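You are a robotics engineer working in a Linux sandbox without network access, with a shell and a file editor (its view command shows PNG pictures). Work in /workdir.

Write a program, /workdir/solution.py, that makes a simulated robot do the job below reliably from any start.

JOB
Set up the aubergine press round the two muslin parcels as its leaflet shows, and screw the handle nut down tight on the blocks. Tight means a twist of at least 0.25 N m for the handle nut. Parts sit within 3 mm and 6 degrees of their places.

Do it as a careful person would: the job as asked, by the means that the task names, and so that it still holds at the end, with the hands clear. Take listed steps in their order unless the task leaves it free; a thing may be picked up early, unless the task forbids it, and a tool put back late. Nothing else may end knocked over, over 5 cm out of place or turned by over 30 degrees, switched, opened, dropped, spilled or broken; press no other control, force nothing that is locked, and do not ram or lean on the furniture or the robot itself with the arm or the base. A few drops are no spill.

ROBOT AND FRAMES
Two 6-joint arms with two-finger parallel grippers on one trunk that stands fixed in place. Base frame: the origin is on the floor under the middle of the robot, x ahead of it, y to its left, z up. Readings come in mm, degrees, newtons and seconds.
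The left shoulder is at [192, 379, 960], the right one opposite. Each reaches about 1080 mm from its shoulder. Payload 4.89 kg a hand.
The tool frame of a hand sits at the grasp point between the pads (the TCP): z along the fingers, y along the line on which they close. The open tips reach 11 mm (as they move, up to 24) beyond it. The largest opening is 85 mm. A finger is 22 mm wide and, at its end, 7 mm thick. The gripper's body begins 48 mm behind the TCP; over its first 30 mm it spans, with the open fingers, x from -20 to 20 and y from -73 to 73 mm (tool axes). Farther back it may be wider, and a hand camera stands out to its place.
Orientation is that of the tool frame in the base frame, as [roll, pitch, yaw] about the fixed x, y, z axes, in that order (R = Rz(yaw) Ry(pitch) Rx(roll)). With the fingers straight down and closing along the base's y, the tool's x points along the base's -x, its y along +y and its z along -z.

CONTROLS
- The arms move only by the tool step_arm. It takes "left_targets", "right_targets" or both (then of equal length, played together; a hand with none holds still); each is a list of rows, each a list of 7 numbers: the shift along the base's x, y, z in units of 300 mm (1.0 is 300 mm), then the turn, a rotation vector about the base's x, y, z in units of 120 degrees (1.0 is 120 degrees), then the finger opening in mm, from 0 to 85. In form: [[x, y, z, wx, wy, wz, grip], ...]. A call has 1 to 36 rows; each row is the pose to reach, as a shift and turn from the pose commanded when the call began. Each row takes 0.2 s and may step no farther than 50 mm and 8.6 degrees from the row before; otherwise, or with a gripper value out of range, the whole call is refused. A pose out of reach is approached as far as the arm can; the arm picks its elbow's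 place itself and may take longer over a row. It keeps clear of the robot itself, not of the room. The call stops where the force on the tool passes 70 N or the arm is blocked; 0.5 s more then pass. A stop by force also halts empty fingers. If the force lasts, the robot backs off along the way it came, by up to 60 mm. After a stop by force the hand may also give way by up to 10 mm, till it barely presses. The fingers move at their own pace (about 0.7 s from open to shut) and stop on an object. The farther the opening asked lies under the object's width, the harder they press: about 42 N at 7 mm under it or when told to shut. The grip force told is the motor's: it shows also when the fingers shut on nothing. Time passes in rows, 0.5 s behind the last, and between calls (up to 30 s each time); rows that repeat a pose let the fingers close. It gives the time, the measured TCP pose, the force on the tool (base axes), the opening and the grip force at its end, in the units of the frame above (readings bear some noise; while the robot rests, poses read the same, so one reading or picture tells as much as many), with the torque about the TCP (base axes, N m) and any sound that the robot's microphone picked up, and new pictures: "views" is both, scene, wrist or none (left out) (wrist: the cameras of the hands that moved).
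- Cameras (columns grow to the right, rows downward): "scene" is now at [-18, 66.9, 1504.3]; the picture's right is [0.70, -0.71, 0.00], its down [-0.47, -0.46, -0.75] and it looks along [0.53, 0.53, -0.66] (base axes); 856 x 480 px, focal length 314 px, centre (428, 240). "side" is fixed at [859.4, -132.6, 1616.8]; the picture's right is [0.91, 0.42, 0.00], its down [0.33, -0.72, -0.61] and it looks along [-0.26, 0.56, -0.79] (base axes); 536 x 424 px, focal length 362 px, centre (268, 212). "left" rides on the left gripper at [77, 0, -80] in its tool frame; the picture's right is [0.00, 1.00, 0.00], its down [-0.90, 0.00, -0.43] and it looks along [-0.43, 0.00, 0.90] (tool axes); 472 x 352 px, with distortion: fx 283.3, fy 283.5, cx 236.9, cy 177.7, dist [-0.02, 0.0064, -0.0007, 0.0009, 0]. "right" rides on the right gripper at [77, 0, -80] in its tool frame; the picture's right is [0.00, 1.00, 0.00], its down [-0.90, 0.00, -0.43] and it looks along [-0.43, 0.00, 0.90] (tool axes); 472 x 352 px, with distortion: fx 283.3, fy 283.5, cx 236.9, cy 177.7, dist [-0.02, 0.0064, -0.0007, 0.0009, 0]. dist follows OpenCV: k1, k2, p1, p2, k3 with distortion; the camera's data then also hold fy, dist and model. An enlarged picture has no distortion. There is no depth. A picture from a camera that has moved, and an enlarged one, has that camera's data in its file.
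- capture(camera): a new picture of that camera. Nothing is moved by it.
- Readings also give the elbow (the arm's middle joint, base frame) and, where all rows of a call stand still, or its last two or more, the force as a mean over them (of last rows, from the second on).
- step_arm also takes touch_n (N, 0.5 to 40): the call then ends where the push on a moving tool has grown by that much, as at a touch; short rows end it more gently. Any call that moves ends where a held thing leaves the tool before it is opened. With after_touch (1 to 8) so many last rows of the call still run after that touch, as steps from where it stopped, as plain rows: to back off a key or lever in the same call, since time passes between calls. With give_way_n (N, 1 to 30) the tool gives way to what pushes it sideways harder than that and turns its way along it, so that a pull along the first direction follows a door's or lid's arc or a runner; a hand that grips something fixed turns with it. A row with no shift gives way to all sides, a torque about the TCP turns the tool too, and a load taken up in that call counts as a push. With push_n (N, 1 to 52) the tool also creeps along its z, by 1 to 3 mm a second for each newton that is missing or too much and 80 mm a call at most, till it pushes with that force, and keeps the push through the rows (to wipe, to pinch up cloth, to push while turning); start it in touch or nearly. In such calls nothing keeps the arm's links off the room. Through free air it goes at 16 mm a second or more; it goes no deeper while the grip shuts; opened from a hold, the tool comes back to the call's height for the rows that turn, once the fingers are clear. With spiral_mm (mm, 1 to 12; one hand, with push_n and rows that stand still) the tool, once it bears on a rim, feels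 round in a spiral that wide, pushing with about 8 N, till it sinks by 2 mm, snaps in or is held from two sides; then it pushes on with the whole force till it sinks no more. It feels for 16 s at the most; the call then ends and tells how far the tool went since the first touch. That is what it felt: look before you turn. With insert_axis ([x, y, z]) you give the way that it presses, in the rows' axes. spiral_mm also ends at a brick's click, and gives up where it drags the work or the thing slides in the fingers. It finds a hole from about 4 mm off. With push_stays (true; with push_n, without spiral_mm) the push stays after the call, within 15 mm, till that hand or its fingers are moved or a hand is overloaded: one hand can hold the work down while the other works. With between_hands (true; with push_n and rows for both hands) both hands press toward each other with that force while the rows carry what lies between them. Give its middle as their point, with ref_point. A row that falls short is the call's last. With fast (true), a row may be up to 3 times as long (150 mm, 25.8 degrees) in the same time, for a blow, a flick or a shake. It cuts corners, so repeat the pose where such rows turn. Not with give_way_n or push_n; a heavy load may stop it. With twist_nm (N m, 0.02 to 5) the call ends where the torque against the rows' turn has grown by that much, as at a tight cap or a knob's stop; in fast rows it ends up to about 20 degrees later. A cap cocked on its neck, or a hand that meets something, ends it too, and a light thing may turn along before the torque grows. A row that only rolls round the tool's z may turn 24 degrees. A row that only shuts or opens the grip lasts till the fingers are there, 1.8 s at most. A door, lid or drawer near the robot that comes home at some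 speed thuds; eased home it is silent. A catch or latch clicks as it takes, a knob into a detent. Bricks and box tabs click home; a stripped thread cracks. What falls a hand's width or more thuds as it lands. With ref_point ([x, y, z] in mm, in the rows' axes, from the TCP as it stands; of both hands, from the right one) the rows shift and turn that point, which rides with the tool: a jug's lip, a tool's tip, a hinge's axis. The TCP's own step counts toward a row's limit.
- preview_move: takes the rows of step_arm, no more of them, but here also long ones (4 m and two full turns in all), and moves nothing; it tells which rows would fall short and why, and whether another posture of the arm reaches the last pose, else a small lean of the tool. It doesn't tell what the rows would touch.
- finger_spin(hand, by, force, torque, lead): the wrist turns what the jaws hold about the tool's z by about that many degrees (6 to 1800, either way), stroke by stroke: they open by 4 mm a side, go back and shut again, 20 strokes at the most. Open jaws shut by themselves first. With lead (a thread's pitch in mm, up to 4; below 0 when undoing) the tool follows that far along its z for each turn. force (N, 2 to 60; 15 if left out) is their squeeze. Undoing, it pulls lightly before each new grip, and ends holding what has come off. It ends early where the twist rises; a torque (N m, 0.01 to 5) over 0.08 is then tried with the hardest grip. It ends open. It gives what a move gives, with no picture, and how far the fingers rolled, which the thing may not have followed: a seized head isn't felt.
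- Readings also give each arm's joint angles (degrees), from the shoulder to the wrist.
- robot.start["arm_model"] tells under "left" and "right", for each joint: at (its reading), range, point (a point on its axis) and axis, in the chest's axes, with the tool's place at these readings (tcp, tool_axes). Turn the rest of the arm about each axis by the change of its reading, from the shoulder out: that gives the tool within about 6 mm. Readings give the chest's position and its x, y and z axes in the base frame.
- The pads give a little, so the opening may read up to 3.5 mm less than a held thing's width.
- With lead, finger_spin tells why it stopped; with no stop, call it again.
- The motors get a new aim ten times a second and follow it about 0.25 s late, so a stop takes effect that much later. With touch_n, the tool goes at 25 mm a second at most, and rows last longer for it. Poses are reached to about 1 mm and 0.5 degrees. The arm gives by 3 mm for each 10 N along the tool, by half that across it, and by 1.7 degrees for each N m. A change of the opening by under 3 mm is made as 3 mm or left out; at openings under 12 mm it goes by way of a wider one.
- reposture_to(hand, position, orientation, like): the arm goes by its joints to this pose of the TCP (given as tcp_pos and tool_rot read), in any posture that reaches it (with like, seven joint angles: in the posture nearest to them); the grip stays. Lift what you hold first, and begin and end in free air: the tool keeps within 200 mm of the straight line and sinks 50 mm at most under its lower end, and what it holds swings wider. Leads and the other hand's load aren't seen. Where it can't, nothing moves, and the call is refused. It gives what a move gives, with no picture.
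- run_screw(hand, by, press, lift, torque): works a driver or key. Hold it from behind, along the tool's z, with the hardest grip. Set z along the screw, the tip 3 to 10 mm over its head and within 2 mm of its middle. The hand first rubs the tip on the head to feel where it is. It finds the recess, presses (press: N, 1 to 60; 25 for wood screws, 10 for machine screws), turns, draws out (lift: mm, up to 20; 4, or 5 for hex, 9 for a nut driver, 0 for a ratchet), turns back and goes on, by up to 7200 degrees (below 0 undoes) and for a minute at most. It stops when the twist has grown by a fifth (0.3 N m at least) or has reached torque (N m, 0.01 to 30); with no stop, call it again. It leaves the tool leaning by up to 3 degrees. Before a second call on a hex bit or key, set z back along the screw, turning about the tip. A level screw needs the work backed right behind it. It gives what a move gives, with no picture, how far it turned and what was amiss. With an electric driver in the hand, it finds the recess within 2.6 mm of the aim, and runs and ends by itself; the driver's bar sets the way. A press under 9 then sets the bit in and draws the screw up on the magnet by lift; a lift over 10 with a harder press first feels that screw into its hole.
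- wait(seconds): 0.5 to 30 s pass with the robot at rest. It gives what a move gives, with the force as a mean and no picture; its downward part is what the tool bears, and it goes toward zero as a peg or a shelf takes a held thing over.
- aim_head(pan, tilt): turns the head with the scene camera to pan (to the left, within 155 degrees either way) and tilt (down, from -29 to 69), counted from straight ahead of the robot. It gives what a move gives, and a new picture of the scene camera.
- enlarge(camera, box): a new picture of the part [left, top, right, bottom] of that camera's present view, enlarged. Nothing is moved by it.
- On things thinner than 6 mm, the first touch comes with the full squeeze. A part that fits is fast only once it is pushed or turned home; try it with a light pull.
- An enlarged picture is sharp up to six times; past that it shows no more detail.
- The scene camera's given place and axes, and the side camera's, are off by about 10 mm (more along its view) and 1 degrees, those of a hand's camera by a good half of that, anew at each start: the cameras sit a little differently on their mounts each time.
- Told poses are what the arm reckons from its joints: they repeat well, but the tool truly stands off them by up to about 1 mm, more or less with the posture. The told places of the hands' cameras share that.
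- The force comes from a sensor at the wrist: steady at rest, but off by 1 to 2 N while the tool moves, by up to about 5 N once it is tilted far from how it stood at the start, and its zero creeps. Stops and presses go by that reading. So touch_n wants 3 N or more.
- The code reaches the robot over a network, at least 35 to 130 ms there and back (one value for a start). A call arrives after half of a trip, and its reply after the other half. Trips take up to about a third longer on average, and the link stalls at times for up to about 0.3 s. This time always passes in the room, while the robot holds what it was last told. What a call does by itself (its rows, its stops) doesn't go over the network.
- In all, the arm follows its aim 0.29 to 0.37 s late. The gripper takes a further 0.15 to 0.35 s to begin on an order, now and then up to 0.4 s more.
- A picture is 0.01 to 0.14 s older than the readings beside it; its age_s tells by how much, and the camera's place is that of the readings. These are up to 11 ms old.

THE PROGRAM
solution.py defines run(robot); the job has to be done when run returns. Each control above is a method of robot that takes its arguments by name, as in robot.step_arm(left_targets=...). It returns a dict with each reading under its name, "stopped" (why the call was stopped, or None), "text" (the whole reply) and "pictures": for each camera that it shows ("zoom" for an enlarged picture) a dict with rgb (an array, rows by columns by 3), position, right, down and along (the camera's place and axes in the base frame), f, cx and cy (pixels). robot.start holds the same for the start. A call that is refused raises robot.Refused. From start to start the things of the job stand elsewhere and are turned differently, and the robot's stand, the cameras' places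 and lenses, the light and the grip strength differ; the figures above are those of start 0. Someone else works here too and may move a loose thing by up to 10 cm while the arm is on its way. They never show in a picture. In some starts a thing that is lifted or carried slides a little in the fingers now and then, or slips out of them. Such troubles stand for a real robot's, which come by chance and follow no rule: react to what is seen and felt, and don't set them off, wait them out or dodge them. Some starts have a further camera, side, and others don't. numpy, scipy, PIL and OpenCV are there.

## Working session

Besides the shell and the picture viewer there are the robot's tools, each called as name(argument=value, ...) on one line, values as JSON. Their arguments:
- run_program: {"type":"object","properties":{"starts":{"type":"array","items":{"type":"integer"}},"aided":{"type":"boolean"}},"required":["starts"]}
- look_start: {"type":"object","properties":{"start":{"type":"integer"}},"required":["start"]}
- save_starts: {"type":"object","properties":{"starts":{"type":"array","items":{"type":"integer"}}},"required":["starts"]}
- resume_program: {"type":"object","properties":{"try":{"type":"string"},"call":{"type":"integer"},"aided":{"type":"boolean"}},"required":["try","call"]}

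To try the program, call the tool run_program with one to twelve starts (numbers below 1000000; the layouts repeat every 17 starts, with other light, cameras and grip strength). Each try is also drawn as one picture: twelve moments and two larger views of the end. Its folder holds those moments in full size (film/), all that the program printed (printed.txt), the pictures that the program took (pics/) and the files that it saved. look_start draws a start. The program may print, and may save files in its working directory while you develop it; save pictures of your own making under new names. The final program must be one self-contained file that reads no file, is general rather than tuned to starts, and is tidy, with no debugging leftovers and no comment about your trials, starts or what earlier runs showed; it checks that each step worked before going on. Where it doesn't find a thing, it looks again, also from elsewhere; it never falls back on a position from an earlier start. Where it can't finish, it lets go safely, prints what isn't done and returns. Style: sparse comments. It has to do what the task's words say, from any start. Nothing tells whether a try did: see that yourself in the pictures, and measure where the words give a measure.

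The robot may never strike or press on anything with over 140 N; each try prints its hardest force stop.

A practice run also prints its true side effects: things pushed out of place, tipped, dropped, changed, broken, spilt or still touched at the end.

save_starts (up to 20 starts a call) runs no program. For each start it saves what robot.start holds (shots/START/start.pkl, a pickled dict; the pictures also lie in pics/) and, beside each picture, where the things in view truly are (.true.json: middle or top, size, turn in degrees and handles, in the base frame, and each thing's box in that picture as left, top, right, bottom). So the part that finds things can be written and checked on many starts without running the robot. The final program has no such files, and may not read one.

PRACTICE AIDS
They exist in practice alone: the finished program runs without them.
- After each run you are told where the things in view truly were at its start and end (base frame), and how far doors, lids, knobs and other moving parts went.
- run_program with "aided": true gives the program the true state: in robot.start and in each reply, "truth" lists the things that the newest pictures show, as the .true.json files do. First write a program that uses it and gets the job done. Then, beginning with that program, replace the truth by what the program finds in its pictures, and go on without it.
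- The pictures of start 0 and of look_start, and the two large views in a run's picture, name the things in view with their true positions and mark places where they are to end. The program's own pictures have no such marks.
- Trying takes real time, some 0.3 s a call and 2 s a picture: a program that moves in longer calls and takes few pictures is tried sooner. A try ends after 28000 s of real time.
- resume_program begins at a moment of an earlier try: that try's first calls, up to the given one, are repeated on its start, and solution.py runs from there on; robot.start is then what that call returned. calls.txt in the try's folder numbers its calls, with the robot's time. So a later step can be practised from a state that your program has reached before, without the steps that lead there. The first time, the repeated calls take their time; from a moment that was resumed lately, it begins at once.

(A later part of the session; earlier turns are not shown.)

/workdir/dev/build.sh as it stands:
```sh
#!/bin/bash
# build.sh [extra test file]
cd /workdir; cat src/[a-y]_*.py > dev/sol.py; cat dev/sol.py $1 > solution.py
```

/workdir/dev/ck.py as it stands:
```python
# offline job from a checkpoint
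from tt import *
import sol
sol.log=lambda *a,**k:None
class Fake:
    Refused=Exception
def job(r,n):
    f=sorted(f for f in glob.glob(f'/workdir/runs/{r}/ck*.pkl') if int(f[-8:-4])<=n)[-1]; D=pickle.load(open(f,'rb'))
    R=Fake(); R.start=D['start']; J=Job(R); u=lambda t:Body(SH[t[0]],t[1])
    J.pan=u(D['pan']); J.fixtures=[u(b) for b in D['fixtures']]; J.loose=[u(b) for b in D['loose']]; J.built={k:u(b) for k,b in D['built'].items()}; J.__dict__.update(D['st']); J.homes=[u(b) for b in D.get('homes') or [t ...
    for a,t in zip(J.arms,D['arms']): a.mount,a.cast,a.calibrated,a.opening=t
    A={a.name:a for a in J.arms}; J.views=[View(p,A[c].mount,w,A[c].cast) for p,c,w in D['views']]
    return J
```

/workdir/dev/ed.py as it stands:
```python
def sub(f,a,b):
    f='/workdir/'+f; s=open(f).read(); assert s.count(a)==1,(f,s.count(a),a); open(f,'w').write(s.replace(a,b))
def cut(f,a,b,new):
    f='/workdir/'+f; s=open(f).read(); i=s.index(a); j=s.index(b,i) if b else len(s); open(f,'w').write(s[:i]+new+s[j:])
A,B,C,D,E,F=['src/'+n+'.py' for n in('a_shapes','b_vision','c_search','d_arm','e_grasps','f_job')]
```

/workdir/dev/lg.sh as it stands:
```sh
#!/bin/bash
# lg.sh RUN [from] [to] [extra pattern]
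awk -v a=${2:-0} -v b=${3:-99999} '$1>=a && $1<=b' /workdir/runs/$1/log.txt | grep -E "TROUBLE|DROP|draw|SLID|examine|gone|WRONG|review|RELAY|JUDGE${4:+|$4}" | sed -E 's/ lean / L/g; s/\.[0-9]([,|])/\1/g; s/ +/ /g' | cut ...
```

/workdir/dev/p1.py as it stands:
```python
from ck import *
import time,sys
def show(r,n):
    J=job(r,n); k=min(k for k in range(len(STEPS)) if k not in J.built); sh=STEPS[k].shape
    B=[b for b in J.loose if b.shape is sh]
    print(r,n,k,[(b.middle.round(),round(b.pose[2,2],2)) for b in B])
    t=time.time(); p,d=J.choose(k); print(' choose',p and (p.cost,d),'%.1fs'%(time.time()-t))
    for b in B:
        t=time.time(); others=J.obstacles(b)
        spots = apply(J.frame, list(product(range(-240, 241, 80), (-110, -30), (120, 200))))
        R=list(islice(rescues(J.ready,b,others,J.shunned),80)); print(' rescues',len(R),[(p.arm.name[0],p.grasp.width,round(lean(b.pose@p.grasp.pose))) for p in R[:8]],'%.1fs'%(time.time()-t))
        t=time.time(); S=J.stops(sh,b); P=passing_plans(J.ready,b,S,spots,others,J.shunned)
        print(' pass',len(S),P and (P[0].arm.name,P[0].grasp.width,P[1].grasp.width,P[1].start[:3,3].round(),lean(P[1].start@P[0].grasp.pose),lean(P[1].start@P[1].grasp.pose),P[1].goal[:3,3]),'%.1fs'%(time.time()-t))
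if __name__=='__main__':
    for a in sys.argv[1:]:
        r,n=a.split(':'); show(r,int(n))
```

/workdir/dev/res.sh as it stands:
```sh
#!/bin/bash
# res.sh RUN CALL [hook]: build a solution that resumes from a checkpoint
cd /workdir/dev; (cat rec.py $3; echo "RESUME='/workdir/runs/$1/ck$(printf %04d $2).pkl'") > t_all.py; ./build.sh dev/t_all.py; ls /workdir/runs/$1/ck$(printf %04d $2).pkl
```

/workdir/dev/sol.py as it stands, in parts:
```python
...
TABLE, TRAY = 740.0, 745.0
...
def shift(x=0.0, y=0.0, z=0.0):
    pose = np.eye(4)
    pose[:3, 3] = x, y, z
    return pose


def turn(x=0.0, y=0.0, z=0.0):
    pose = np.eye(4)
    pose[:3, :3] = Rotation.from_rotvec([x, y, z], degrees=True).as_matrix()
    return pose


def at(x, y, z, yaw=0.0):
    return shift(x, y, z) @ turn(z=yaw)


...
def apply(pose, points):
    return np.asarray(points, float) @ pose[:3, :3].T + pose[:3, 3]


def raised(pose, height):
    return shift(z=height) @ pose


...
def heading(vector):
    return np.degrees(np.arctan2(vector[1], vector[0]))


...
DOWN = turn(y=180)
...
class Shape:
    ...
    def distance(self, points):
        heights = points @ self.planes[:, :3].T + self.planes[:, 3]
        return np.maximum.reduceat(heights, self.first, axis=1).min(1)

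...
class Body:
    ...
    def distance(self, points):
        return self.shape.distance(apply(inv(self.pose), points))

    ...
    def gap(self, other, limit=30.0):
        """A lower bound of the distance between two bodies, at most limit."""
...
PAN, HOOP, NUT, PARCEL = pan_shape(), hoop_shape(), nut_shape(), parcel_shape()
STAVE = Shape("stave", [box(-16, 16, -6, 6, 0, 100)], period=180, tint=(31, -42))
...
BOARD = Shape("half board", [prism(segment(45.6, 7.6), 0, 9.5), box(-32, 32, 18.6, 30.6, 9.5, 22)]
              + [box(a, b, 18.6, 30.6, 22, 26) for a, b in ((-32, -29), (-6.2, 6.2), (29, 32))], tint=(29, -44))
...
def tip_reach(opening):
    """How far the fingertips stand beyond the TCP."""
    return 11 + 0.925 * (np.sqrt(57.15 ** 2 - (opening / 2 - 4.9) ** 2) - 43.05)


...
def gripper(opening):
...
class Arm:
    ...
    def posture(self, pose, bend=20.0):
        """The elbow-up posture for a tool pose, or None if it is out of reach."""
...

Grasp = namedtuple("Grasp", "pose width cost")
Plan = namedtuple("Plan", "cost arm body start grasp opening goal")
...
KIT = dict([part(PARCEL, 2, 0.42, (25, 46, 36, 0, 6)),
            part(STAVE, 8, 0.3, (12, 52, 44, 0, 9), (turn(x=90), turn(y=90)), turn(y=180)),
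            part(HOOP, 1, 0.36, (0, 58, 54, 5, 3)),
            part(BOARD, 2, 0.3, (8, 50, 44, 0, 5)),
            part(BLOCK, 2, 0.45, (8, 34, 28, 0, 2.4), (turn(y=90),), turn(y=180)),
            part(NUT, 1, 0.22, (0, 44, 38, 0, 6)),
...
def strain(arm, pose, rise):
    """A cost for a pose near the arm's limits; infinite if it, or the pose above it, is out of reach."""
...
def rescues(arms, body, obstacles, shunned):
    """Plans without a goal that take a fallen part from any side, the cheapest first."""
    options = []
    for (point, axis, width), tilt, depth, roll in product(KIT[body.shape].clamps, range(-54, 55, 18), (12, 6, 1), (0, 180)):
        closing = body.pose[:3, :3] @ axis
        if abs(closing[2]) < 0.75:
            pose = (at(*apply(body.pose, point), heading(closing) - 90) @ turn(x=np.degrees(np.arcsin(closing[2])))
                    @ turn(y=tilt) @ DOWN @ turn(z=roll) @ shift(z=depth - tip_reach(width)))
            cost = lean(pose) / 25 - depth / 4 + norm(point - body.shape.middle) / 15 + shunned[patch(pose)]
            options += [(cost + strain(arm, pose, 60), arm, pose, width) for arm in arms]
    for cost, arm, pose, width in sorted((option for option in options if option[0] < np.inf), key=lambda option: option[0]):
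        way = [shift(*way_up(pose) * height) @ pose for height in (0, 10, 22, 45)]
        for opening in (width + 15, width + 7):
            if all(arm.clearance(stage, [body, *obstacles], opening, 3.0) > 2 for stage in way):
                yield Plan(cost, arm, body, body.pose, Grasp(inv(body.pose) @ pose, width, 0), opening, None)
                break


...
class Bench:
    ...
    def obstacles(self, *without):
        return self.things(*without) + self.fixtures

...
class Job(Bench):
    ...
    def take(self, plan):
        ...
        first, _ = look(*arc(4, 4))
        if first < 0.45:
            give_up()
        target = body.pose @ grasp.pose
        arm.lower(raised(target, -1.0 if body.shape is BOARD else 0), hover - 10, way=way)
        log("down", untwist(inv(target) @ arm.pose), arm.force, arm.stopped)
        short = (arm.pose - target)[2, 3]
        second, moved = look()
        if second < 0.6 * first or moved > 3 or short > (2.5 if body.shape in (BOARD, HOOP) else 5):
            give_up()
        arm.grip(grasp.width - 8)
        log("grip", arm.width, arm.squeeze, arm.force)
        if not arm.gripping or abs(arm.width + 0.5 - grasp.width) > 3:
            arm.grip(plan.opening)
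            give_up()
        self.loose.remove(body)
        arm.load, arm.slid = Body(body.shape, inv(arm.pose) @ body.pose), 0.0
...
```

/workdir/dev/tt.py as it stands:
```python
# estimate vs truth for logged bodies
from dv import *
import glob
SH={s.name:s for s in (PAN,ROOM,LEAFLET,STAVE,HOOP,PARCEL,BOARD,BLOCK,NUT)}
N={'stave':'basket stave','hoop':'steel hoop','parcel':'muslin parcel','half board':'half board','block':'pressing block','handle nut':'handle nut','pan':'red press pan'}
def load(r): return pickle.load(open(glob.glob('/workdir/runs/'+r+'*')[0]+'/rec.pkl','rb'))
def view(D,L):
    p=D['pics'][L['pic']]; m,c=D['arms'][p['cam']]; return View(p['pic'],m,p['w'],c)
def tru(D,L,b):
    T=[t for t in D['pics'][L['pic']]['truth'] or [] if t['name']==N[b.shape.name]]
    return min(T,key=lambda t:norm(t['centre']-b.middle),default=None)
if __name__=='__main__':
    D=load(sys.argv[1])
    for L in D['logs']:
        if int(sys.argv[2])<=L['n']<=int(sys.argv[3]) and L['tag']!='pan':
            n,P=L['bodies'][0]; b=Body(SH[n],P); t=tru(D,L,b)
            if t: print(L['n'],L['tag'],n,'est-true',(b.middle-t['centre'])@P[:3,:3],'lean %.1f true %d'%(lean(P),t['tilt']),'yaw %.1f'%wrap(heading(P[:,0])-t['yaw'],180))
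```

```bash
cd /workdir/dev; ./lg.sh 030_start1 300 9999 "rescue|pass|found|look|down|grip" | head -90
```

```text
 317 698s review 10 5
 325 731s examine hoop(732,50,749|0.0 L0.0) 0.37 hoop(731,51,758|-123.5 L4.3) 0.93 0.82
 325 731s found hoop(731,51,758|-123.5 L4.3) 1.12
 325 731s rescue hoop(731,51,758|-123.5 L4.3) -1.00 right 18.01 16 31 PASS [661.57 22.83 861.51] 59.94 17 [717.49 148.54 745. ]
 328 753s look hoop(732,50,758|-122.8 L4.3) [ 1.03 -0.57 -0. ] 0.81
 329 757s down [-1.61 -0.27 -4.88 -0.3 0.3 -0.15] [ 0.3 -3. 3.6] stopped in row 15 (right
 330 757s look hoop(732,52,758|-123.5 L4.3) [0.29 1.38 0. ] 0.79
 331 759s TROUBLE the hoop isn't where it was
 350 796s review 10 5
 358 828s examine hoop(729,52,754|0.0 L0.0) 0.42 hoop(731,52,758|10.3 L4.0) 0.98 0.87
 358 828s found hoop(731,52,758|10.3 L4.0) 1.19
 358 828s rescue hoop(731,52,758|10.3 L4.0) -1.00 left 18.00 16 31 PASS [ 660.01 -200.35 861.53] 60.04 17 [717.49 148.54 745. ]
 361 847s look hoop(732,53,758|12.5 L4.0) [0.39 0.62 0. ] 0.87
 362 851s down [ 1.81 -0.05 -4.81 0. 0.1 -0.01] [ 0.2 2.7 -0.2] stopped in row 16 (left 
 363 851s look hoop(731,52,758|13.6 L4.0) [-0.44 -0.28 0. ] 0.82
 364 852s TROUBLE the hoop isn't where it was
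 382 886s review 10 5
 390 920s examine hoop(730,55,754|-0.0 L0.0) 0.44 hoop(731,53,758|172.2 L4.2) 0.94 0.83
 390 920s found hoop(731,53,758|172.2 L4.2) 1.17
 390 920s rescue hoop(731,53,758|172.2 L4.2) -1.00 left 18.03 16 31 PASS [ 658.61 -200.04 861.53] 60.04 17 [717.49 148.54 745. ]
 392 937s look hoop(731,54,758|174.5 L4.2) [0.34 0.82 0. ] 0.85
 393 940s down [ 3.08 1.19 -10.12 0.38 0. -0.1 ] [-0.6 2.6 1. ] stopped in row 13 (left 
 394 940s look hoop(731,54,758|175.2 L4.2) [-0.04 0.04 0. ] 0.81
 395 942s TROUBLE the hoop isn't where it was
 413 976s review 10 5
 421 1009s examine hoop(730,55,754|-0.0 L0.0) 0.45 hoop(731,53,758|-174.2 L3.9) 0.94 0.83
 421 1009s found hoop(731,53,758|-174.2 L3.9) 1.15
 421 1009s rescue hoop(731,53,758|-174.2 L3.9) -1.00 left 18.01 16 31 PASS [655.12 39.96 861.55] 60.14 17 [717.49 148.54 745. ]
 424 1027s look hoop(730,54,758|-175.5 L3.9) [-0.86 0.48 0. ] 0.74
 425 1030s down [ 3.46 0.13 -9.84 0.01 -0.1 -0.33] [-0.3 1.9 0.7] stopped in row 13 (left 
 426 1030s look hoop(730,54,758|-175.5 L3.9) [-0.01 0.08 0. ] 0.64
 427 1032s TROUBLE the hoop isn't where it was
 445 1066s review 10 5
 453 1097s examine hoop(731,55,754|-0.0 L0.0) 0.48 hoop(731,54,758|-51.7 L4.0) 0.98 0.85
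 453 1097s found hoop(731,54,758|-51.7 L4.0) 1.21
 453 1097s rescue hoop(731,54,758|-51.7 L4.0) -1.00 right 36.04 16 31 PASS [657.28 21.25 860.72] 59.13 17 [717.49 148.54 745. ]
 456 1118s look hoop(731,54,758|-49.8 L4.0) [0.08 0.14 0. ] 0.81
 457 1122s down [ 3.52 -0.77 -4.06 0.3 -0.17 -0.1 ] [-1.4 2.5 1.8] stopped in row 15 (right
 458 1122s look hoop(731,54,758|-50.3 L4.0) [-0.07 0.01 0. ] 0.94
 459 1124s TROUBLE the hoop isn't where it was
 478 1163s review 10 5
 486 1196s examine hoop(729,55,754|0.0 L0.0) 0.43 hoop(731,53,758|-49.7 L4.3) 0.91 0.80
 486 1196s found hoop(731,53,758|-49.7 L4.3) 1.23
 486 1196s rescue hoop(731,53,758|-49.7 L4.3) -1.00 left 36.17 16 31 PASS [ 660.61 -200.44 860.57] 58.51 17 [717.49 148.54 745. ]
 488 1213s look hoop(731,55,758|-51.5 L4.3) [-0.53 1.08 0. ] 0.93
 489 1216s down [-6.32 -0.23 -8.29 -0.36 -0.22 -0.34] [-1.9 -5.9 2.7] stopped in row 13 (left 
 490 1216s look hoop(733,54,758|-49.7 L4.3) [ 1.93 -0.73 0. ] 0.70
 491 1218s TROUBLE the hoop isn't where it was
 509 1251s review 10 5
 517 1283s examine hoop(729,55,754|0.0 L0.0) 0.43 hoop(731,54,758|-39.7 L4.4) 0.86 0.77
 517 1283s found hoop(731,54,758|-39.7 L4.4) 1.18
 517 1283s rescue hoop(731,54,758|-39.7 L4.4) -1.00 left 18.00 16 31 PASS [653.73 39.66 861.5 ] 59.87 17 [717.49 148.54 745. ]
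 520 1302s look hoop(730,54,758|-40.9 L4.4) [-1.32 0.68 0. ] 0.72
 521 1306s down [ 1.43 0.05 -4.71 -0.11 0. 0.03] [-1.6 1.7 -0.1] stopped in row 17 (left 
 522 1306s look hoop(730,54,758|-41.1 L4.4) [0.15 0.01 0. ] 0.76
 523 1308s TROUBLE the hoop isn't where it was
 541 1342s review 10 5
 549 1375s examine hoop(731,56,754|0.0 L0.0) 0.46 hoop(731,54,758|85.1 L4.3) 0.93 0.83
 549 1375s found hoop(731,54,758|85.1 L4.3) 1.12
 549 1375s rescue hoop(731,54,758|85.1 L4.3) -1.00 left 18.47 16 31 PASS [656.44 40. 861.87] 61.36 17 [717.49 148.54 745. ]
 551 1390s look hoop(731,54,758|86.7 L4.3) [-0.31 0.62 0. ] 0.86
 552 1394s down [-2.25 -0.51 -8.74 -0.05 -0.15 -0.01] [-0.2 -2.9 1.3] stopped in row 13 (left 
 553 1394s look hoop(732,54,758|87.3 L4.3) [0.8 0.08 0. ] 0.73
 554 1396s TROUBLE the hoop isn't where it was
 572 1428s review 10 5
 580 1462s examine hoop(730,55,754|-0.0 L0.0) 0.45 hoop(731,54,758|-47.9 L4.1) 0.94 0.83
 580 1462s found hoop(731,54,758|-47.9 L4.1) 1.19
 580 1462s rescue hoop(731,54,758|-47.9 L4.1) -1.00 left 36.13 16 31 PASS [655.67 40.13 860.6 ] 58.67 17 [717.49 148.54 745. ]
 582 1476s look hoop(731,54,758|-48.3 L4.1) [-0.27 0.54 0. ] 0.90
 583 1481s down [ 2.32 0.38 -3.39 -0.26 0.05 -0.25] [-1.4 -0.2 1.8] stopped in row 16 (left 
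 584 1481s look hoop(731,54,758|-48.7 L4.1) [-0.32 -0.17 0. ] 0.75
 585 1482s TROUBLE the hoop isn't where it was
 603 1515s review 10 5
 611 1548s examine hoop(729,54,754|0.0 L0.0) 0.44 hoop(731,54,758|29.9 L4.2) 0.92 0.81
 611 1548s found hoop(731,54,758|29.9 L4.2) 1.16
 611 1548s rescue hoop(731,54,758|29.9 L4.2) -1.00 right 18.01 16 31 PASS [ 653.32 -217.82 861.47] 58.89 17 [717.49 148.54 745. ]
 614 1572s look hoop(732,54,758|29.9 L4.2) [0.93 0.02 0. ] 0.87
 615 1576s down [-0.59 -0.29 -0.27 -0.02 0.2 0.09] [-0.1 -1.4 0.4] None
 616 1576s look hoop(733,54,758|29.7 L4.2) [0.51 0.53 0. ] 0.76
 617 1578s grip 15.00 33.50 [0.1 0.2 2.6]
 626 1601s pass [-0.02 -0.62 -1.02 -0.38 0.17 -0.63] 18.50 [ 2.2 -6.8 4. ] None
 631 1618s hold [ 1.19 -0.81 0.63 -4.17 -2.57 -0.09] 0.62 17.10 [-0. -4.5] 0.49 0.36 SLID
 632 1623s set_down [ 0.22 0.49 -1.41 -0.02 -0.06 -0.26] [-0.7 -7.3 2.5] stopped in row 22 (left 
 636 1632s look hoop(714,153,754|0.0 L0.0) [-2.99 4.44 0. ] 0.85
 637 1635s down [ 0.3 -0.17 -0.27 0.1 -0.1 -0.2 ] [-0.1 -0.7 1.2] None
 638 1635s look hoop(714,153,754|-0.0 L0.0) [ 0. -0.04 0. ] 0.79
 639 1636s grip 17.10 34.90 [-0.7 -0.4 2.6]
 651 1658s look half board(809,-319,758|-88.9 L0.0) [ 0.04 -0.61 0. ] 0.87
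 652 1662s down [ 0.22 -0.05 1.55 0. 0. -0.02] [0. 0.1 0.6] None
 653 1662s look half board(809,-319,758|-88.9 L0.0) [ 0.05 -0.06 0. ] 0.81
```

```bash
cd /workdir/dev; cat > e4.py <<'E'
from ed import *
sub(E,'Grasp = namedtuple("Grasp", "pose width cost")','Grasp = namedtuple("Grasp", "pose width cost spare", defaults=[0.0])')
sub(E,'options += [(cost + strain(arm, pose, 60), arm, pose, width) for arm in arms]\n    for cost, arm, pose, width in',
      'options += [(cost + strain(arm, pose, 60), arm, pose, width, depth) for arm in arms]\n    for cost, arm, pose, width, depth in')
sub(E,'Grasp(inv(body.pose) @ pose, width, 0), opening, None)','Grasp(inv(body.pose) @ pose, width, 0, depth - 1), opening, None)')
sub(F,'short > (2.5 if body.shape in (BOARD, HOOP) else 5):','short > max(grasp.spare, 2.5 if body.shape in (BOARD, HOOP) else 5):')
E
python e4.py; ./res.sh 028_start6 275
```

```text
/workdir/runs/028_start6/ck0275.pkl
```

resume_program(try="028_start6", call=275, aided=true)

```text
start 6: the program ran to its end; ended at 1587 s after 310 calls; force stops 0; side effects: none; picture: runs/031_start6/film.png
truly, at the start (base frame, mm): red press pan middle [820.0, -15.0, 813.0], turned -90.0 degrees; basket stave middle [987.0, 253.0, 790.0], turned 150.0 degrees; basket stave middle [880.0, 184.0, 795.0], turned -134.0 degrees; basket stave middle [808.0, 146.0, 795.0], turned 161.0 degrees; basket stave middle [890.0, 271.0, 795.0], turned -67.0 degrees; basket stave middle [915.0, 342.0, 795.0], turned -90.0 degrees; basket stave middle [989.0, 357.0, 790.0], turned 111.0 degrees; basket stave middle [823.0, 239.0, 795.0], turned -89.0 degrees; basket stave middle [733.0, 142.0, 795.0], turned -51.0 degrees; steel hoop middle [732.0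, 251.0, 754.0], turned -90.0 degrees; muslin parcel middle [888.0, -221.0, 771.0], turned -94.0 degrees; half board middle [819.0, -216.0, 758.0], turned -94.0 degrees; pressing block middle [720.0, -175.0, 757.0], turned -94.0 degrees; muslin parcel middle [894.0, -345.0, 771.0], turned -122.0 degrees; half board middle [812.0, -320.0, 758.0], turned 82.0 degrees; pressing block middle [716.0, -226.0, 757.0], turned -94.0 degrees
truly, at the end (base frame, mm): red press pan middle [820.0, -15.0, 813.0], turned -90.0 degrees; basket stave middle [829.0, -69.0, 802.0], turned 180.0 degrees; basket stave middle [791.0, 23.0, 802.0], turned -135.0 degrees; basket stave middle [883.0, -16.0, 802.0], turned -90.0 degrees; basket stave middle [828.0, 39.0, 802.0], turned 0.0 degrees; basket stave middle [867.0, 23.0, 802.0], turned -46.0 degrees; basket stave middle [950.0, 8.0, 746.0], turned -1.0 degrees; basket stave middle [775.0, -16.0, 802.0], turned 90.0 degrees; basket stave middle [866.0, -54.0, 802.0], turned -135.0 degrees; steel hoop middle [732.0, 251.0, 754.0], turned -90.0 degrees; muslin parcel middle [802.0, -15.0, 792.0], turned 90.0 degrees; half board middle [819.0, -216.0, 758.0], turned -94.0 degrees; pressing block middle [720.0, -175.0, 757.0], turned -94.0 degrees; muslin parcel middle [856.0, -16.0, 792.0], turned -88.0 degrees; half board middle [812.0, -320.0, 758.0], turned 82.0 degrees; pressing block middle [716.0, -226.0, 757.0], turned -94.0 degrees
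stave x8 90.2/90; hoop x1 297.3/0; parcel x2 2.1/2; half b x2 313.7/176; block x2 242.9/4
NOT DONE no stave can be brought to its place 9 t=1587 ['no stave can be brought to its place', 'no stave can be brought to its place', 'no stave can be brought to its place', 'no stave can be brought to its place', 'no stave can be brought to its place', 'no stave can be brought to its place', 'no stave can be brought to its place', 'no stave can be brought to its place', 'no stave can be brought to its place', 'no stave can be brought to its place', 'no stave can be brought to its place']
```

```bash
cd /workdir/dev; ./lg.sh 031_start6 270 9999 "rescue|pass|found|down|grip" | head -20
```

```text
 276 627s TROUBLE no stave can be brought to its place
 294 691s review 9 7
 308 725s review 9 7
 308 725s TROUBLE no stave can be brought to its place
 324 782s review 9 7
 338 817s review 9 7
 338 817s TROUBLE no stave can be brought to its place
 354 874s review 9 7
 368 908s review 9 7
 368 908s TROUBLE no stave can be brought to its place
 384 965s review 9 7
 398 999s review 9 7
 398 999s TROUBLE no stave can be brought to its place
 414 1056s review 9 7
 428 1090s review 9 7
 428 1090s TROUBLE no stave can be brought to its place
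 444 1147s review 9 7
 458 1182s review 9 7
 458 1182s TROUBLE no stave can be brought to its place
 474 1238s review 9 7
```

View /workdir/runs/031_start6/film.png

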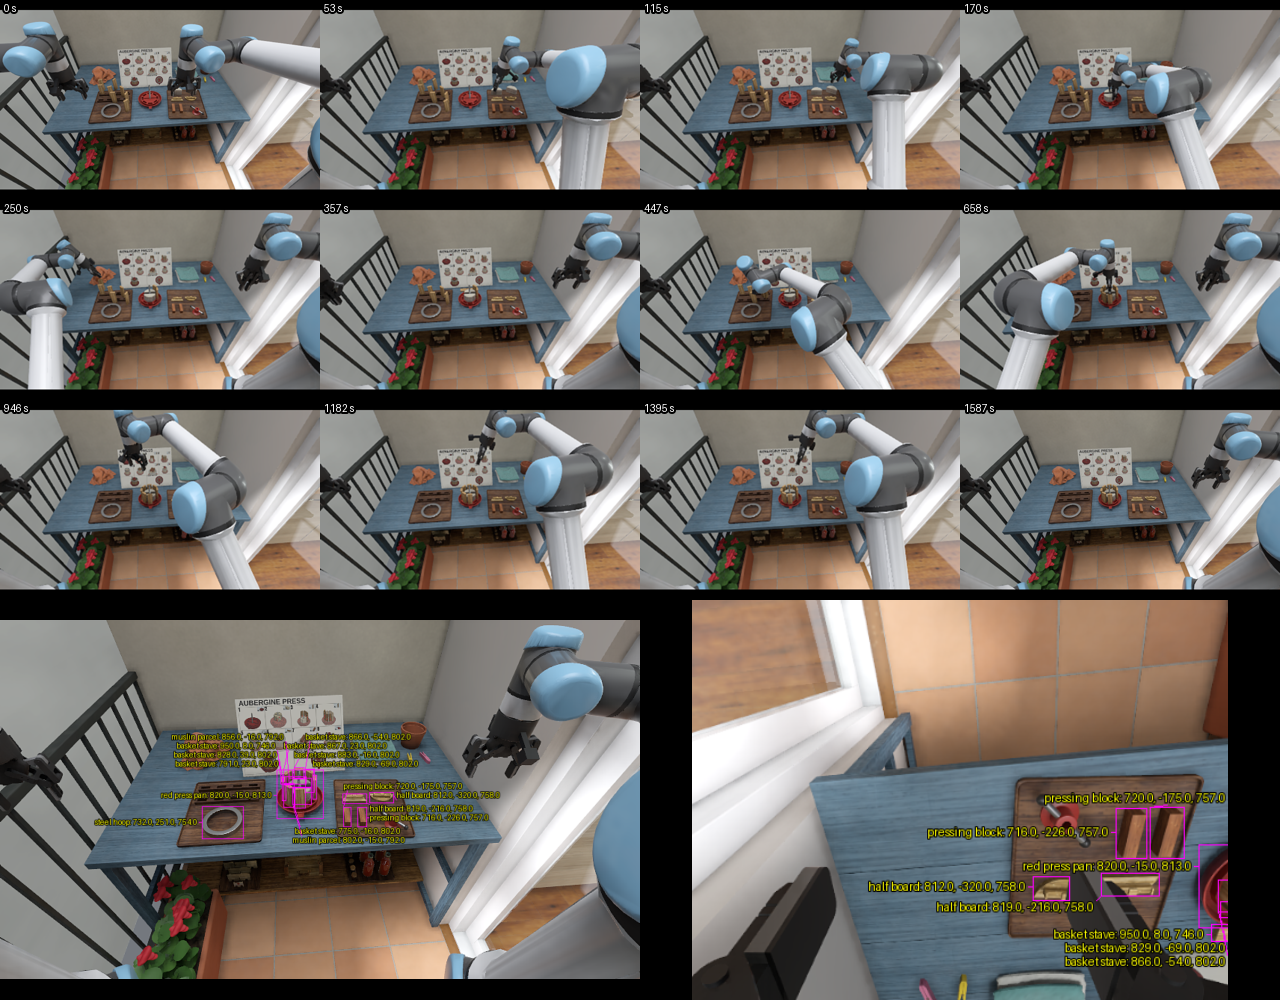

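```bash
cd /workdir/dev; cat > p2.py <<'E'
from ck import *
import sys
r,n=sys.argv[1].split(':'); J=job(r,int(n)); b=[b for b in J.loose if b.shape is STAVE][0]
print(b.middle,b.pose[:3,:3].round(2),J.pan.pose[:2,3],'leaflet',J.fixtures[1].pose[:2,3],heading(J.fixtures[1].pose[:,0]),'gap',[round(b.gap(o,200)) for o in (J.pan,J.fixtures[1])])
others=J.obstacles(b); res=[]
for (point,axis,width),tilt,depth,roll in product(KIT[STAVE].clamps,range(-72,73,9),(6,),(0,180)):
    closing=b.pose[:3,:3]@axis
    if abs(closing[2])<.75:
        pose=(at(*apply(b.pose,point),heading(closing)-90)@turn(x=np.degrees(np.arcsin(closing[2])))@turn(y=tilt)@DOWN@turn(z=roll)@shift(z=depth-tip_reach(width)))
        for a in J.arms:
            p=a.posture(pose,12); q=a.posture(raised(pose,60),12)
            if p:
                hand=Body(gripper(width+7),pose); joints=np.array([p.wrist,p.forearm])
                G=[(round(min(hand.gap(o),o.distance(joints).min()-70)),o.shape.name) for o in others]
                res.append((min(G)[0],a.name,point[2],tilt,roll,round(p.bend),q and round(q.bend),sorted(G)[:2],round(apply(pose,hand.shape.corners)[:,2].min()-TABLE)))
for x in sorted(res,key=lambda x:-x[0])[:14]: print(x)
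E
python p2.py 028_start6:275; python p2.py 028_start5:241
```

```text
[949.85   6.28 744.97] [[ 1.   -0.06 -0.02]
 [-0.02  0.   -1.  ]
 [ 0.06  1.    0.  ]] [827.37 -16.43] leaflet [976.96   3.24] -86.2129944817114 gap [18, -3]
(-8, 'right', np.float64(86.0), 27, 0, 20, 18, [(-8, 'leaflet'), (0, 'stave')], -6)
(-8, 'right', np.float64(86.0), 27, 180, 20, 18, [(-8, 'leaflet'), (0, 'stave')], -6)
(-8, 'right', np.float64(86.0), 36, 0, 26, 26, [(-8, 'leaflet'), (1, 'pan')], -7)
(-8, 'right', np.float64(86.0), 36, 180, 26, 26, [(-8, 'leaflet'), (1, 'pan')], -7)
(-9, 'right', np.float64(68.0), 27, 0, 14, None, [(-9, 'leaflet'), (-8, 'stave')], -6)
(-9, 'right', np.float64(68.0), 27, 180, 14, None, [(-9, 'leaflet'), (-8, 'stave')], -6)
(-9, 'right', np.float64(68.0), 36, 0, 22, 22, [(-9, 'leaflet'), (-3, 'stave')], -7)
(-9, 'right', np.float64(68.0), 36, 180, 22, 22, [(-9, 'leaflet'), (-3, 'stave')], -7)
(-10, 'right', np.float64(50.0), 36, 0, 17, 17, [(-10, 'leaflet'), (-9, 'stave')], -7)
(-10, 'right', np.float64(50.0), 36, 180, 17, 17, [(-10, 'leaflet'), (-9, 'stave')], -7)
(-11, 'right', np.float64(86.0), 45, 0, 29, 30, [(-11, 'leaflet'), (-1, 'pan')], -8)
(-11, 'right', np.float64(86.0), 45, 180, 29, 30, [(-11, 'leaflet'), (-1, 'pan')], -8)
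(-12, 'right', np.float64(68.0), 45, 0, 26, 27, [(-12, 'leaflet'), (-5, 'pan')], -8)
(-12, 'right', np.float64(68.0), 45, 180, 26, 27, [(-12, 'leaflet'), (-5, 'pan')], -8)
[948.91   0.7  760.75] [[-0.06 -0.31  0.95]
 [-1.    0.03 -0.05]
 [-0.01 -0.95 -0.31]] [826.91  28.77] leaflet [1060.15   83.96] -97.58049078334366 gap [1, 35]
(-5, 'left', np.float64(32.0), 18, 0, 30, 28, [(-5, 'stave'), (-5, 'stave')], 18)
(-5, 'right', np.float64(32.0), 18, 0, 28, 25, [(-5, 'stave'), (-5, 'stave')], 18)
(-5, 'left', np.float64(32.0), 18, 180, 30, 28, [(-5, 'stave'), (-3, 'pan')], 18)
(-5, 'right', np.float64(32.0), 18, 180, 28, 25, [(-5, 'stave'), (-3, 'pan')], 18)
(-5, 'left', np.float64(50.0), 18, 180, 20, 17, [(-5, 'stave'), (-3, 'pan')], 12)
(-5, 'right', np.float64(50.0), 18, 180, 17, 14, [(-5, 'stave'), (-3, 'pan')], 12)
(-6, 'left', np.float64(14.0), 9, 0, 17, None, [(-6, 'stave'), (-3, 'stave')], 25)
(-6, 'right', np.float64(14.0), 9, 0, 14, None, [(-6, 'stave'), (-3, 'stave')], 25)
(-6, 'left', np.float64(14.0), 9, 180, 17, None, [(-6, 'stave'), (-3, 'stave')], 25)
(-6, 'right', np.float64(14.0), 9, 180, 14, None, [(-6, 'stave'), (-3, 'stave')], 25)
(-7, 'left', np.float64(50.0), 27, 0, 37, 36, [(-7, 'stave'), (-6, 'stave')], 11)
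(-7, 'right', np.float64(50.0), 27, 0, 34, 34, [(-7, 'stave'), (-6, 'stave')], 11)
(-12, 'left', np.float64(50.0), 18, 0, 20, 17, [(-12, 'stave'), (-5, 'stave')], 12)
(-12, 'right', np.float64(50.0), 18, 0, 17, 14, [(-12, 'stave'), (-5, 'stave')], 12)
```

```bash
cd /workdir/dev; grep -hE " (fetch|lift|fetched) " ../runs/*/log.txt | head; grep -hE " (draw|drawn|drag)" ../runs/*/log.txt | head -5 | cut -c1-200; python p1.py 028_start5:121 028_start6:178
```

```text
  47  131s fetch [-39.98   2.34] 11.70 [-0.4 -2.3 -1.6] None
  48  133s lift 11.70 [ -0.7  -1.  -19.9] None
  50  138s fetched [-15.26   1.94  -6.66  -0.54  -1.21   0.73] [  4.8  -5.9 -12.8] stopped in row 9 (left h
  46  129s fetch [-54.92  -6.16] 11.20 [-3.5 -0.6  1.8] None
  47  131s lift 11.20 [  0.5  -1.  -21.1] None
  49  139s fetched [-1.79 -0.07 -3.8  -0.07 -0.8   0.12] [  1.4  -3.6 -13.4] None
  47  126s fetch [-45.11   6.14] 11.60 [-0.6 -1.5 -0.5] None
  48  128s lift 11.60 [  0.4  -2.2 -25.2] None
  50  134s fetched [-13.2    0.16 -14.08  -0.12  -0.5    0.08] [  1.4  -1.7 -18.7] stopped in row 7 (left h
 210  501s draw [ 30.31 -17.5 ] [-0.6  -0.16 -1.08  0.    0.1   0.  ] [ 0.4 -0.1  1.6] stopped in row 16 (left 
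 211  504s drawn [-30.67  16.31  -0.88   0.     0.3    0.  ] [-3.6  1.   6.6] None
 326  741s draw [-17.5   30.31] [-0.07 -0.1   4.76 -0.   -0.3  -0.2 ] [-0.1 -0.5 -0.8] None
 327  744s drawn [16.33 29.4  13.76  0.2   0.    0.3 ] [ 1.5 -3.4  5.1] None
 356  821s draw [ 0. 35.] [ 0.34  0.22  4.74 -0.1  -0.2  -0.1 ] [-0.1  0.  -0.4] None
028_start5 121 3 [(array([846., 201., 795.]), np.float64(1.0)), (array([884., 203., 795.]), np.float64(1.0)), (array([846., 261., 795.]), np.float64(1.0)), (array([916., 200., 795.]), np.float64(1.0)), (array([808., 404., 795.]), np.float64(1.0)), (array([875., 268., 795.]), np.float64(1.0)), (array([949.,   1., 761.]), np.float64(-0.31))]
 choose (np.float64(6.108799792036469), True) 2.6s
 rescues 80 [('l', 32, 0), ('l', 12, 0), ('l', 12, 0), ('l', 32, 0), ('l', 12, 0), ('l', 12, 0), ('l', 32, 36), ('l', 32, 18)] 1.9s
 pass 120 ('left', 32, 32, array([675., 261., 812.]), np.float64(33.999991100554645), np.float64(33.99999110055465), array([698.8 ,  67.56, 740.  ])) 4.9s
 rescues 36 [('l', 32, 0), ('l', 32, 0), ('l', 32, 0), ('l', 12, 0), ('l', 12, 0), ('l', 32, 0), ('l', 32, 0), ('l', 32, 0)] 1.9s
 pass 120 ('left', 12, 12, array([675., 257., 813.]), np.float64(39.000006013722725), np.float64(39.000006013722725), array([698.8 ,  67.56, 740.  ])) 4.8s
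 rescues 33 [('l', 32, 54), ('l', 32, 0), ('l', 32, 0), ('l', 32, 36), ('l', 32, 18), ('l', 32, 54), ('l', 32, 18), ('l', 32, 54)] 1.7s
 pass 120 ('left', 32, 32, array([675., 285., 811.]), np.float64(41.99998766260191), np.float64(41.999987662601946), array([698.8 ,  67.56, 740.  ])) 4.3s
 rescues 27 [('l', 32, 0), ('l', 32, 18), ('l', 32, 0), ('l', 32, 0), ('l', 32, 18), ('l', 32, 18), ('l', 32, 36), ('l', 32, 0)] 1.1s
 pass 120 ('left', 32, 32, array([675., 261., 812.]), np.float64(33.99999947439805), np.float64(33.999999474398095), array([698.8 ,  67.56, 740.  ])) 4.4s
 rescues 80 [('l', 32, 0), ('l', 12, 0), ('l', 32, 0), ('l', 32, 18), ('l', 32, 18), ('l', 32, 18), ('l', 12, 18), ('l', 12, 18)] 0.7s
 pass 120 ('left', 32, 32, array([675., 285., 811.]), np.float64(41.99999449609474), np.float64(41.99999449609475), array([698.8 ,  67.56, 740.  ])) 5.0s
 rescues 10 [('l', 32, 0), ('l', 32, 0), ('l', 32, 0), ('l', 32, 0), ('l', 32, 0), ('l', 32, 0), ('l', 32, 0), ('l', 32, 0)] 1.6s
 pass 120 ('left', 32, 32, array([675., 250., 817.]), np.float64(30.000001765608825), np.float64(30.000001765608836), array([698.8 ,  67.56, 740.  ])) 4.8s
 rescues 2 [('l', 32, 18), ('l', 32, 18)] 0.9s
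 pass 120 ('left', 32, 12, array([679., 323., 846.]), np.float64(60.42812265307987), np.float64(60.4281226530799), array([698.8 ,  67.56, 740.  ])) 4.8s
028_start6 178 4 [(array([807., 144., 795.]), np.float64(1.0)), (array([890., 269., 795.]), np.float64(1.0)), (array([822., 238., 795.]), np.float64(1.0)), (array([915., 341., 795.]), np.float64(1.0)), (array([950.,   6., 745.]), np.float64(0.0)), (array([879., 184., 796.]), np.float64(1.0))]
 choose (np.float64(4.261397083770906), True) 1.2s
 rescues 80 [('l', 32, 0), ('l', 32, 0), ('l', 12, 0), ('l', 32, 18), ('l', 32, 18), ('l', 32, 18), ('l', 12, 18), ('r', 32, 18)] 1.0s
 pass 96 ('left', 32, 32, array([668., 253., 811.]), np.float64(42.0000113349657), np.float64(42.000011334965684), array([679.55, -15.31, 740.  ])) 4.6s
 rescues 80 [('l', 32, 0), ('l', 12, 0), ('l', 12, 0), ('l', 12, 18), ('l', 12, 18), ('l', 32, 0), ('l', 32, 0), ('l', 12, 0)] 1.1s
 pass 96 ('left', 32, 32, array([668., 229., 812.]), np.float64(33.99999025635822), np.float64(33.999990256358224), array([679.55, -15.31, 740.  ])) 4.6s
 rescues 80 [('l', 32, 0), ('l', 12, 0), ('l', 12, 0), ('l', 32, 18), ('l', 12, 18), ('l', 12, 18), ('l', 12, 18), ('l', 12, 18)] 1.1s
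 pass 96 ('left', 32, 32, array([668., 245., 810.]), np.float64(32.99999632627914), np.float64(32.99999632627913), array([679.55, -15.31, 740.  ])) 4.7s
 rescues 80 [('l', 12, 0), ('l', 12, 0), ('l', 32, 0), ('l', 12, 18), ('l', 12, 18), ('l', 12, 18), ('l', 12, 18), ('l', 12, 0)] 0.8s
 pass 96 ('left', 32, 32, array([668., 218., 817.]), np.float64(30.00000161559653), np.float64(30.000001615596506), array([679.55, -15.31, 740.  ])) 4.2s
 rescues 0 [] 0.4s
 pass 96 None 3.6s
 rescues 80 [('l', 32, 0), ('l', 12, 0), ('l', 12, 0), ('l', 32, 18), ('l', 12, 18), ('l', 32, 0), ('l', 12, 18), ('l', 32, 0)] 1.1s
 pass 96 ('left', 32, 32, array([668., 218., 817.]), np.float64(30.000006153548277), np.float64(30.000006153548277), array([679.55, -15.31, 740.  ])) 4.2s
```

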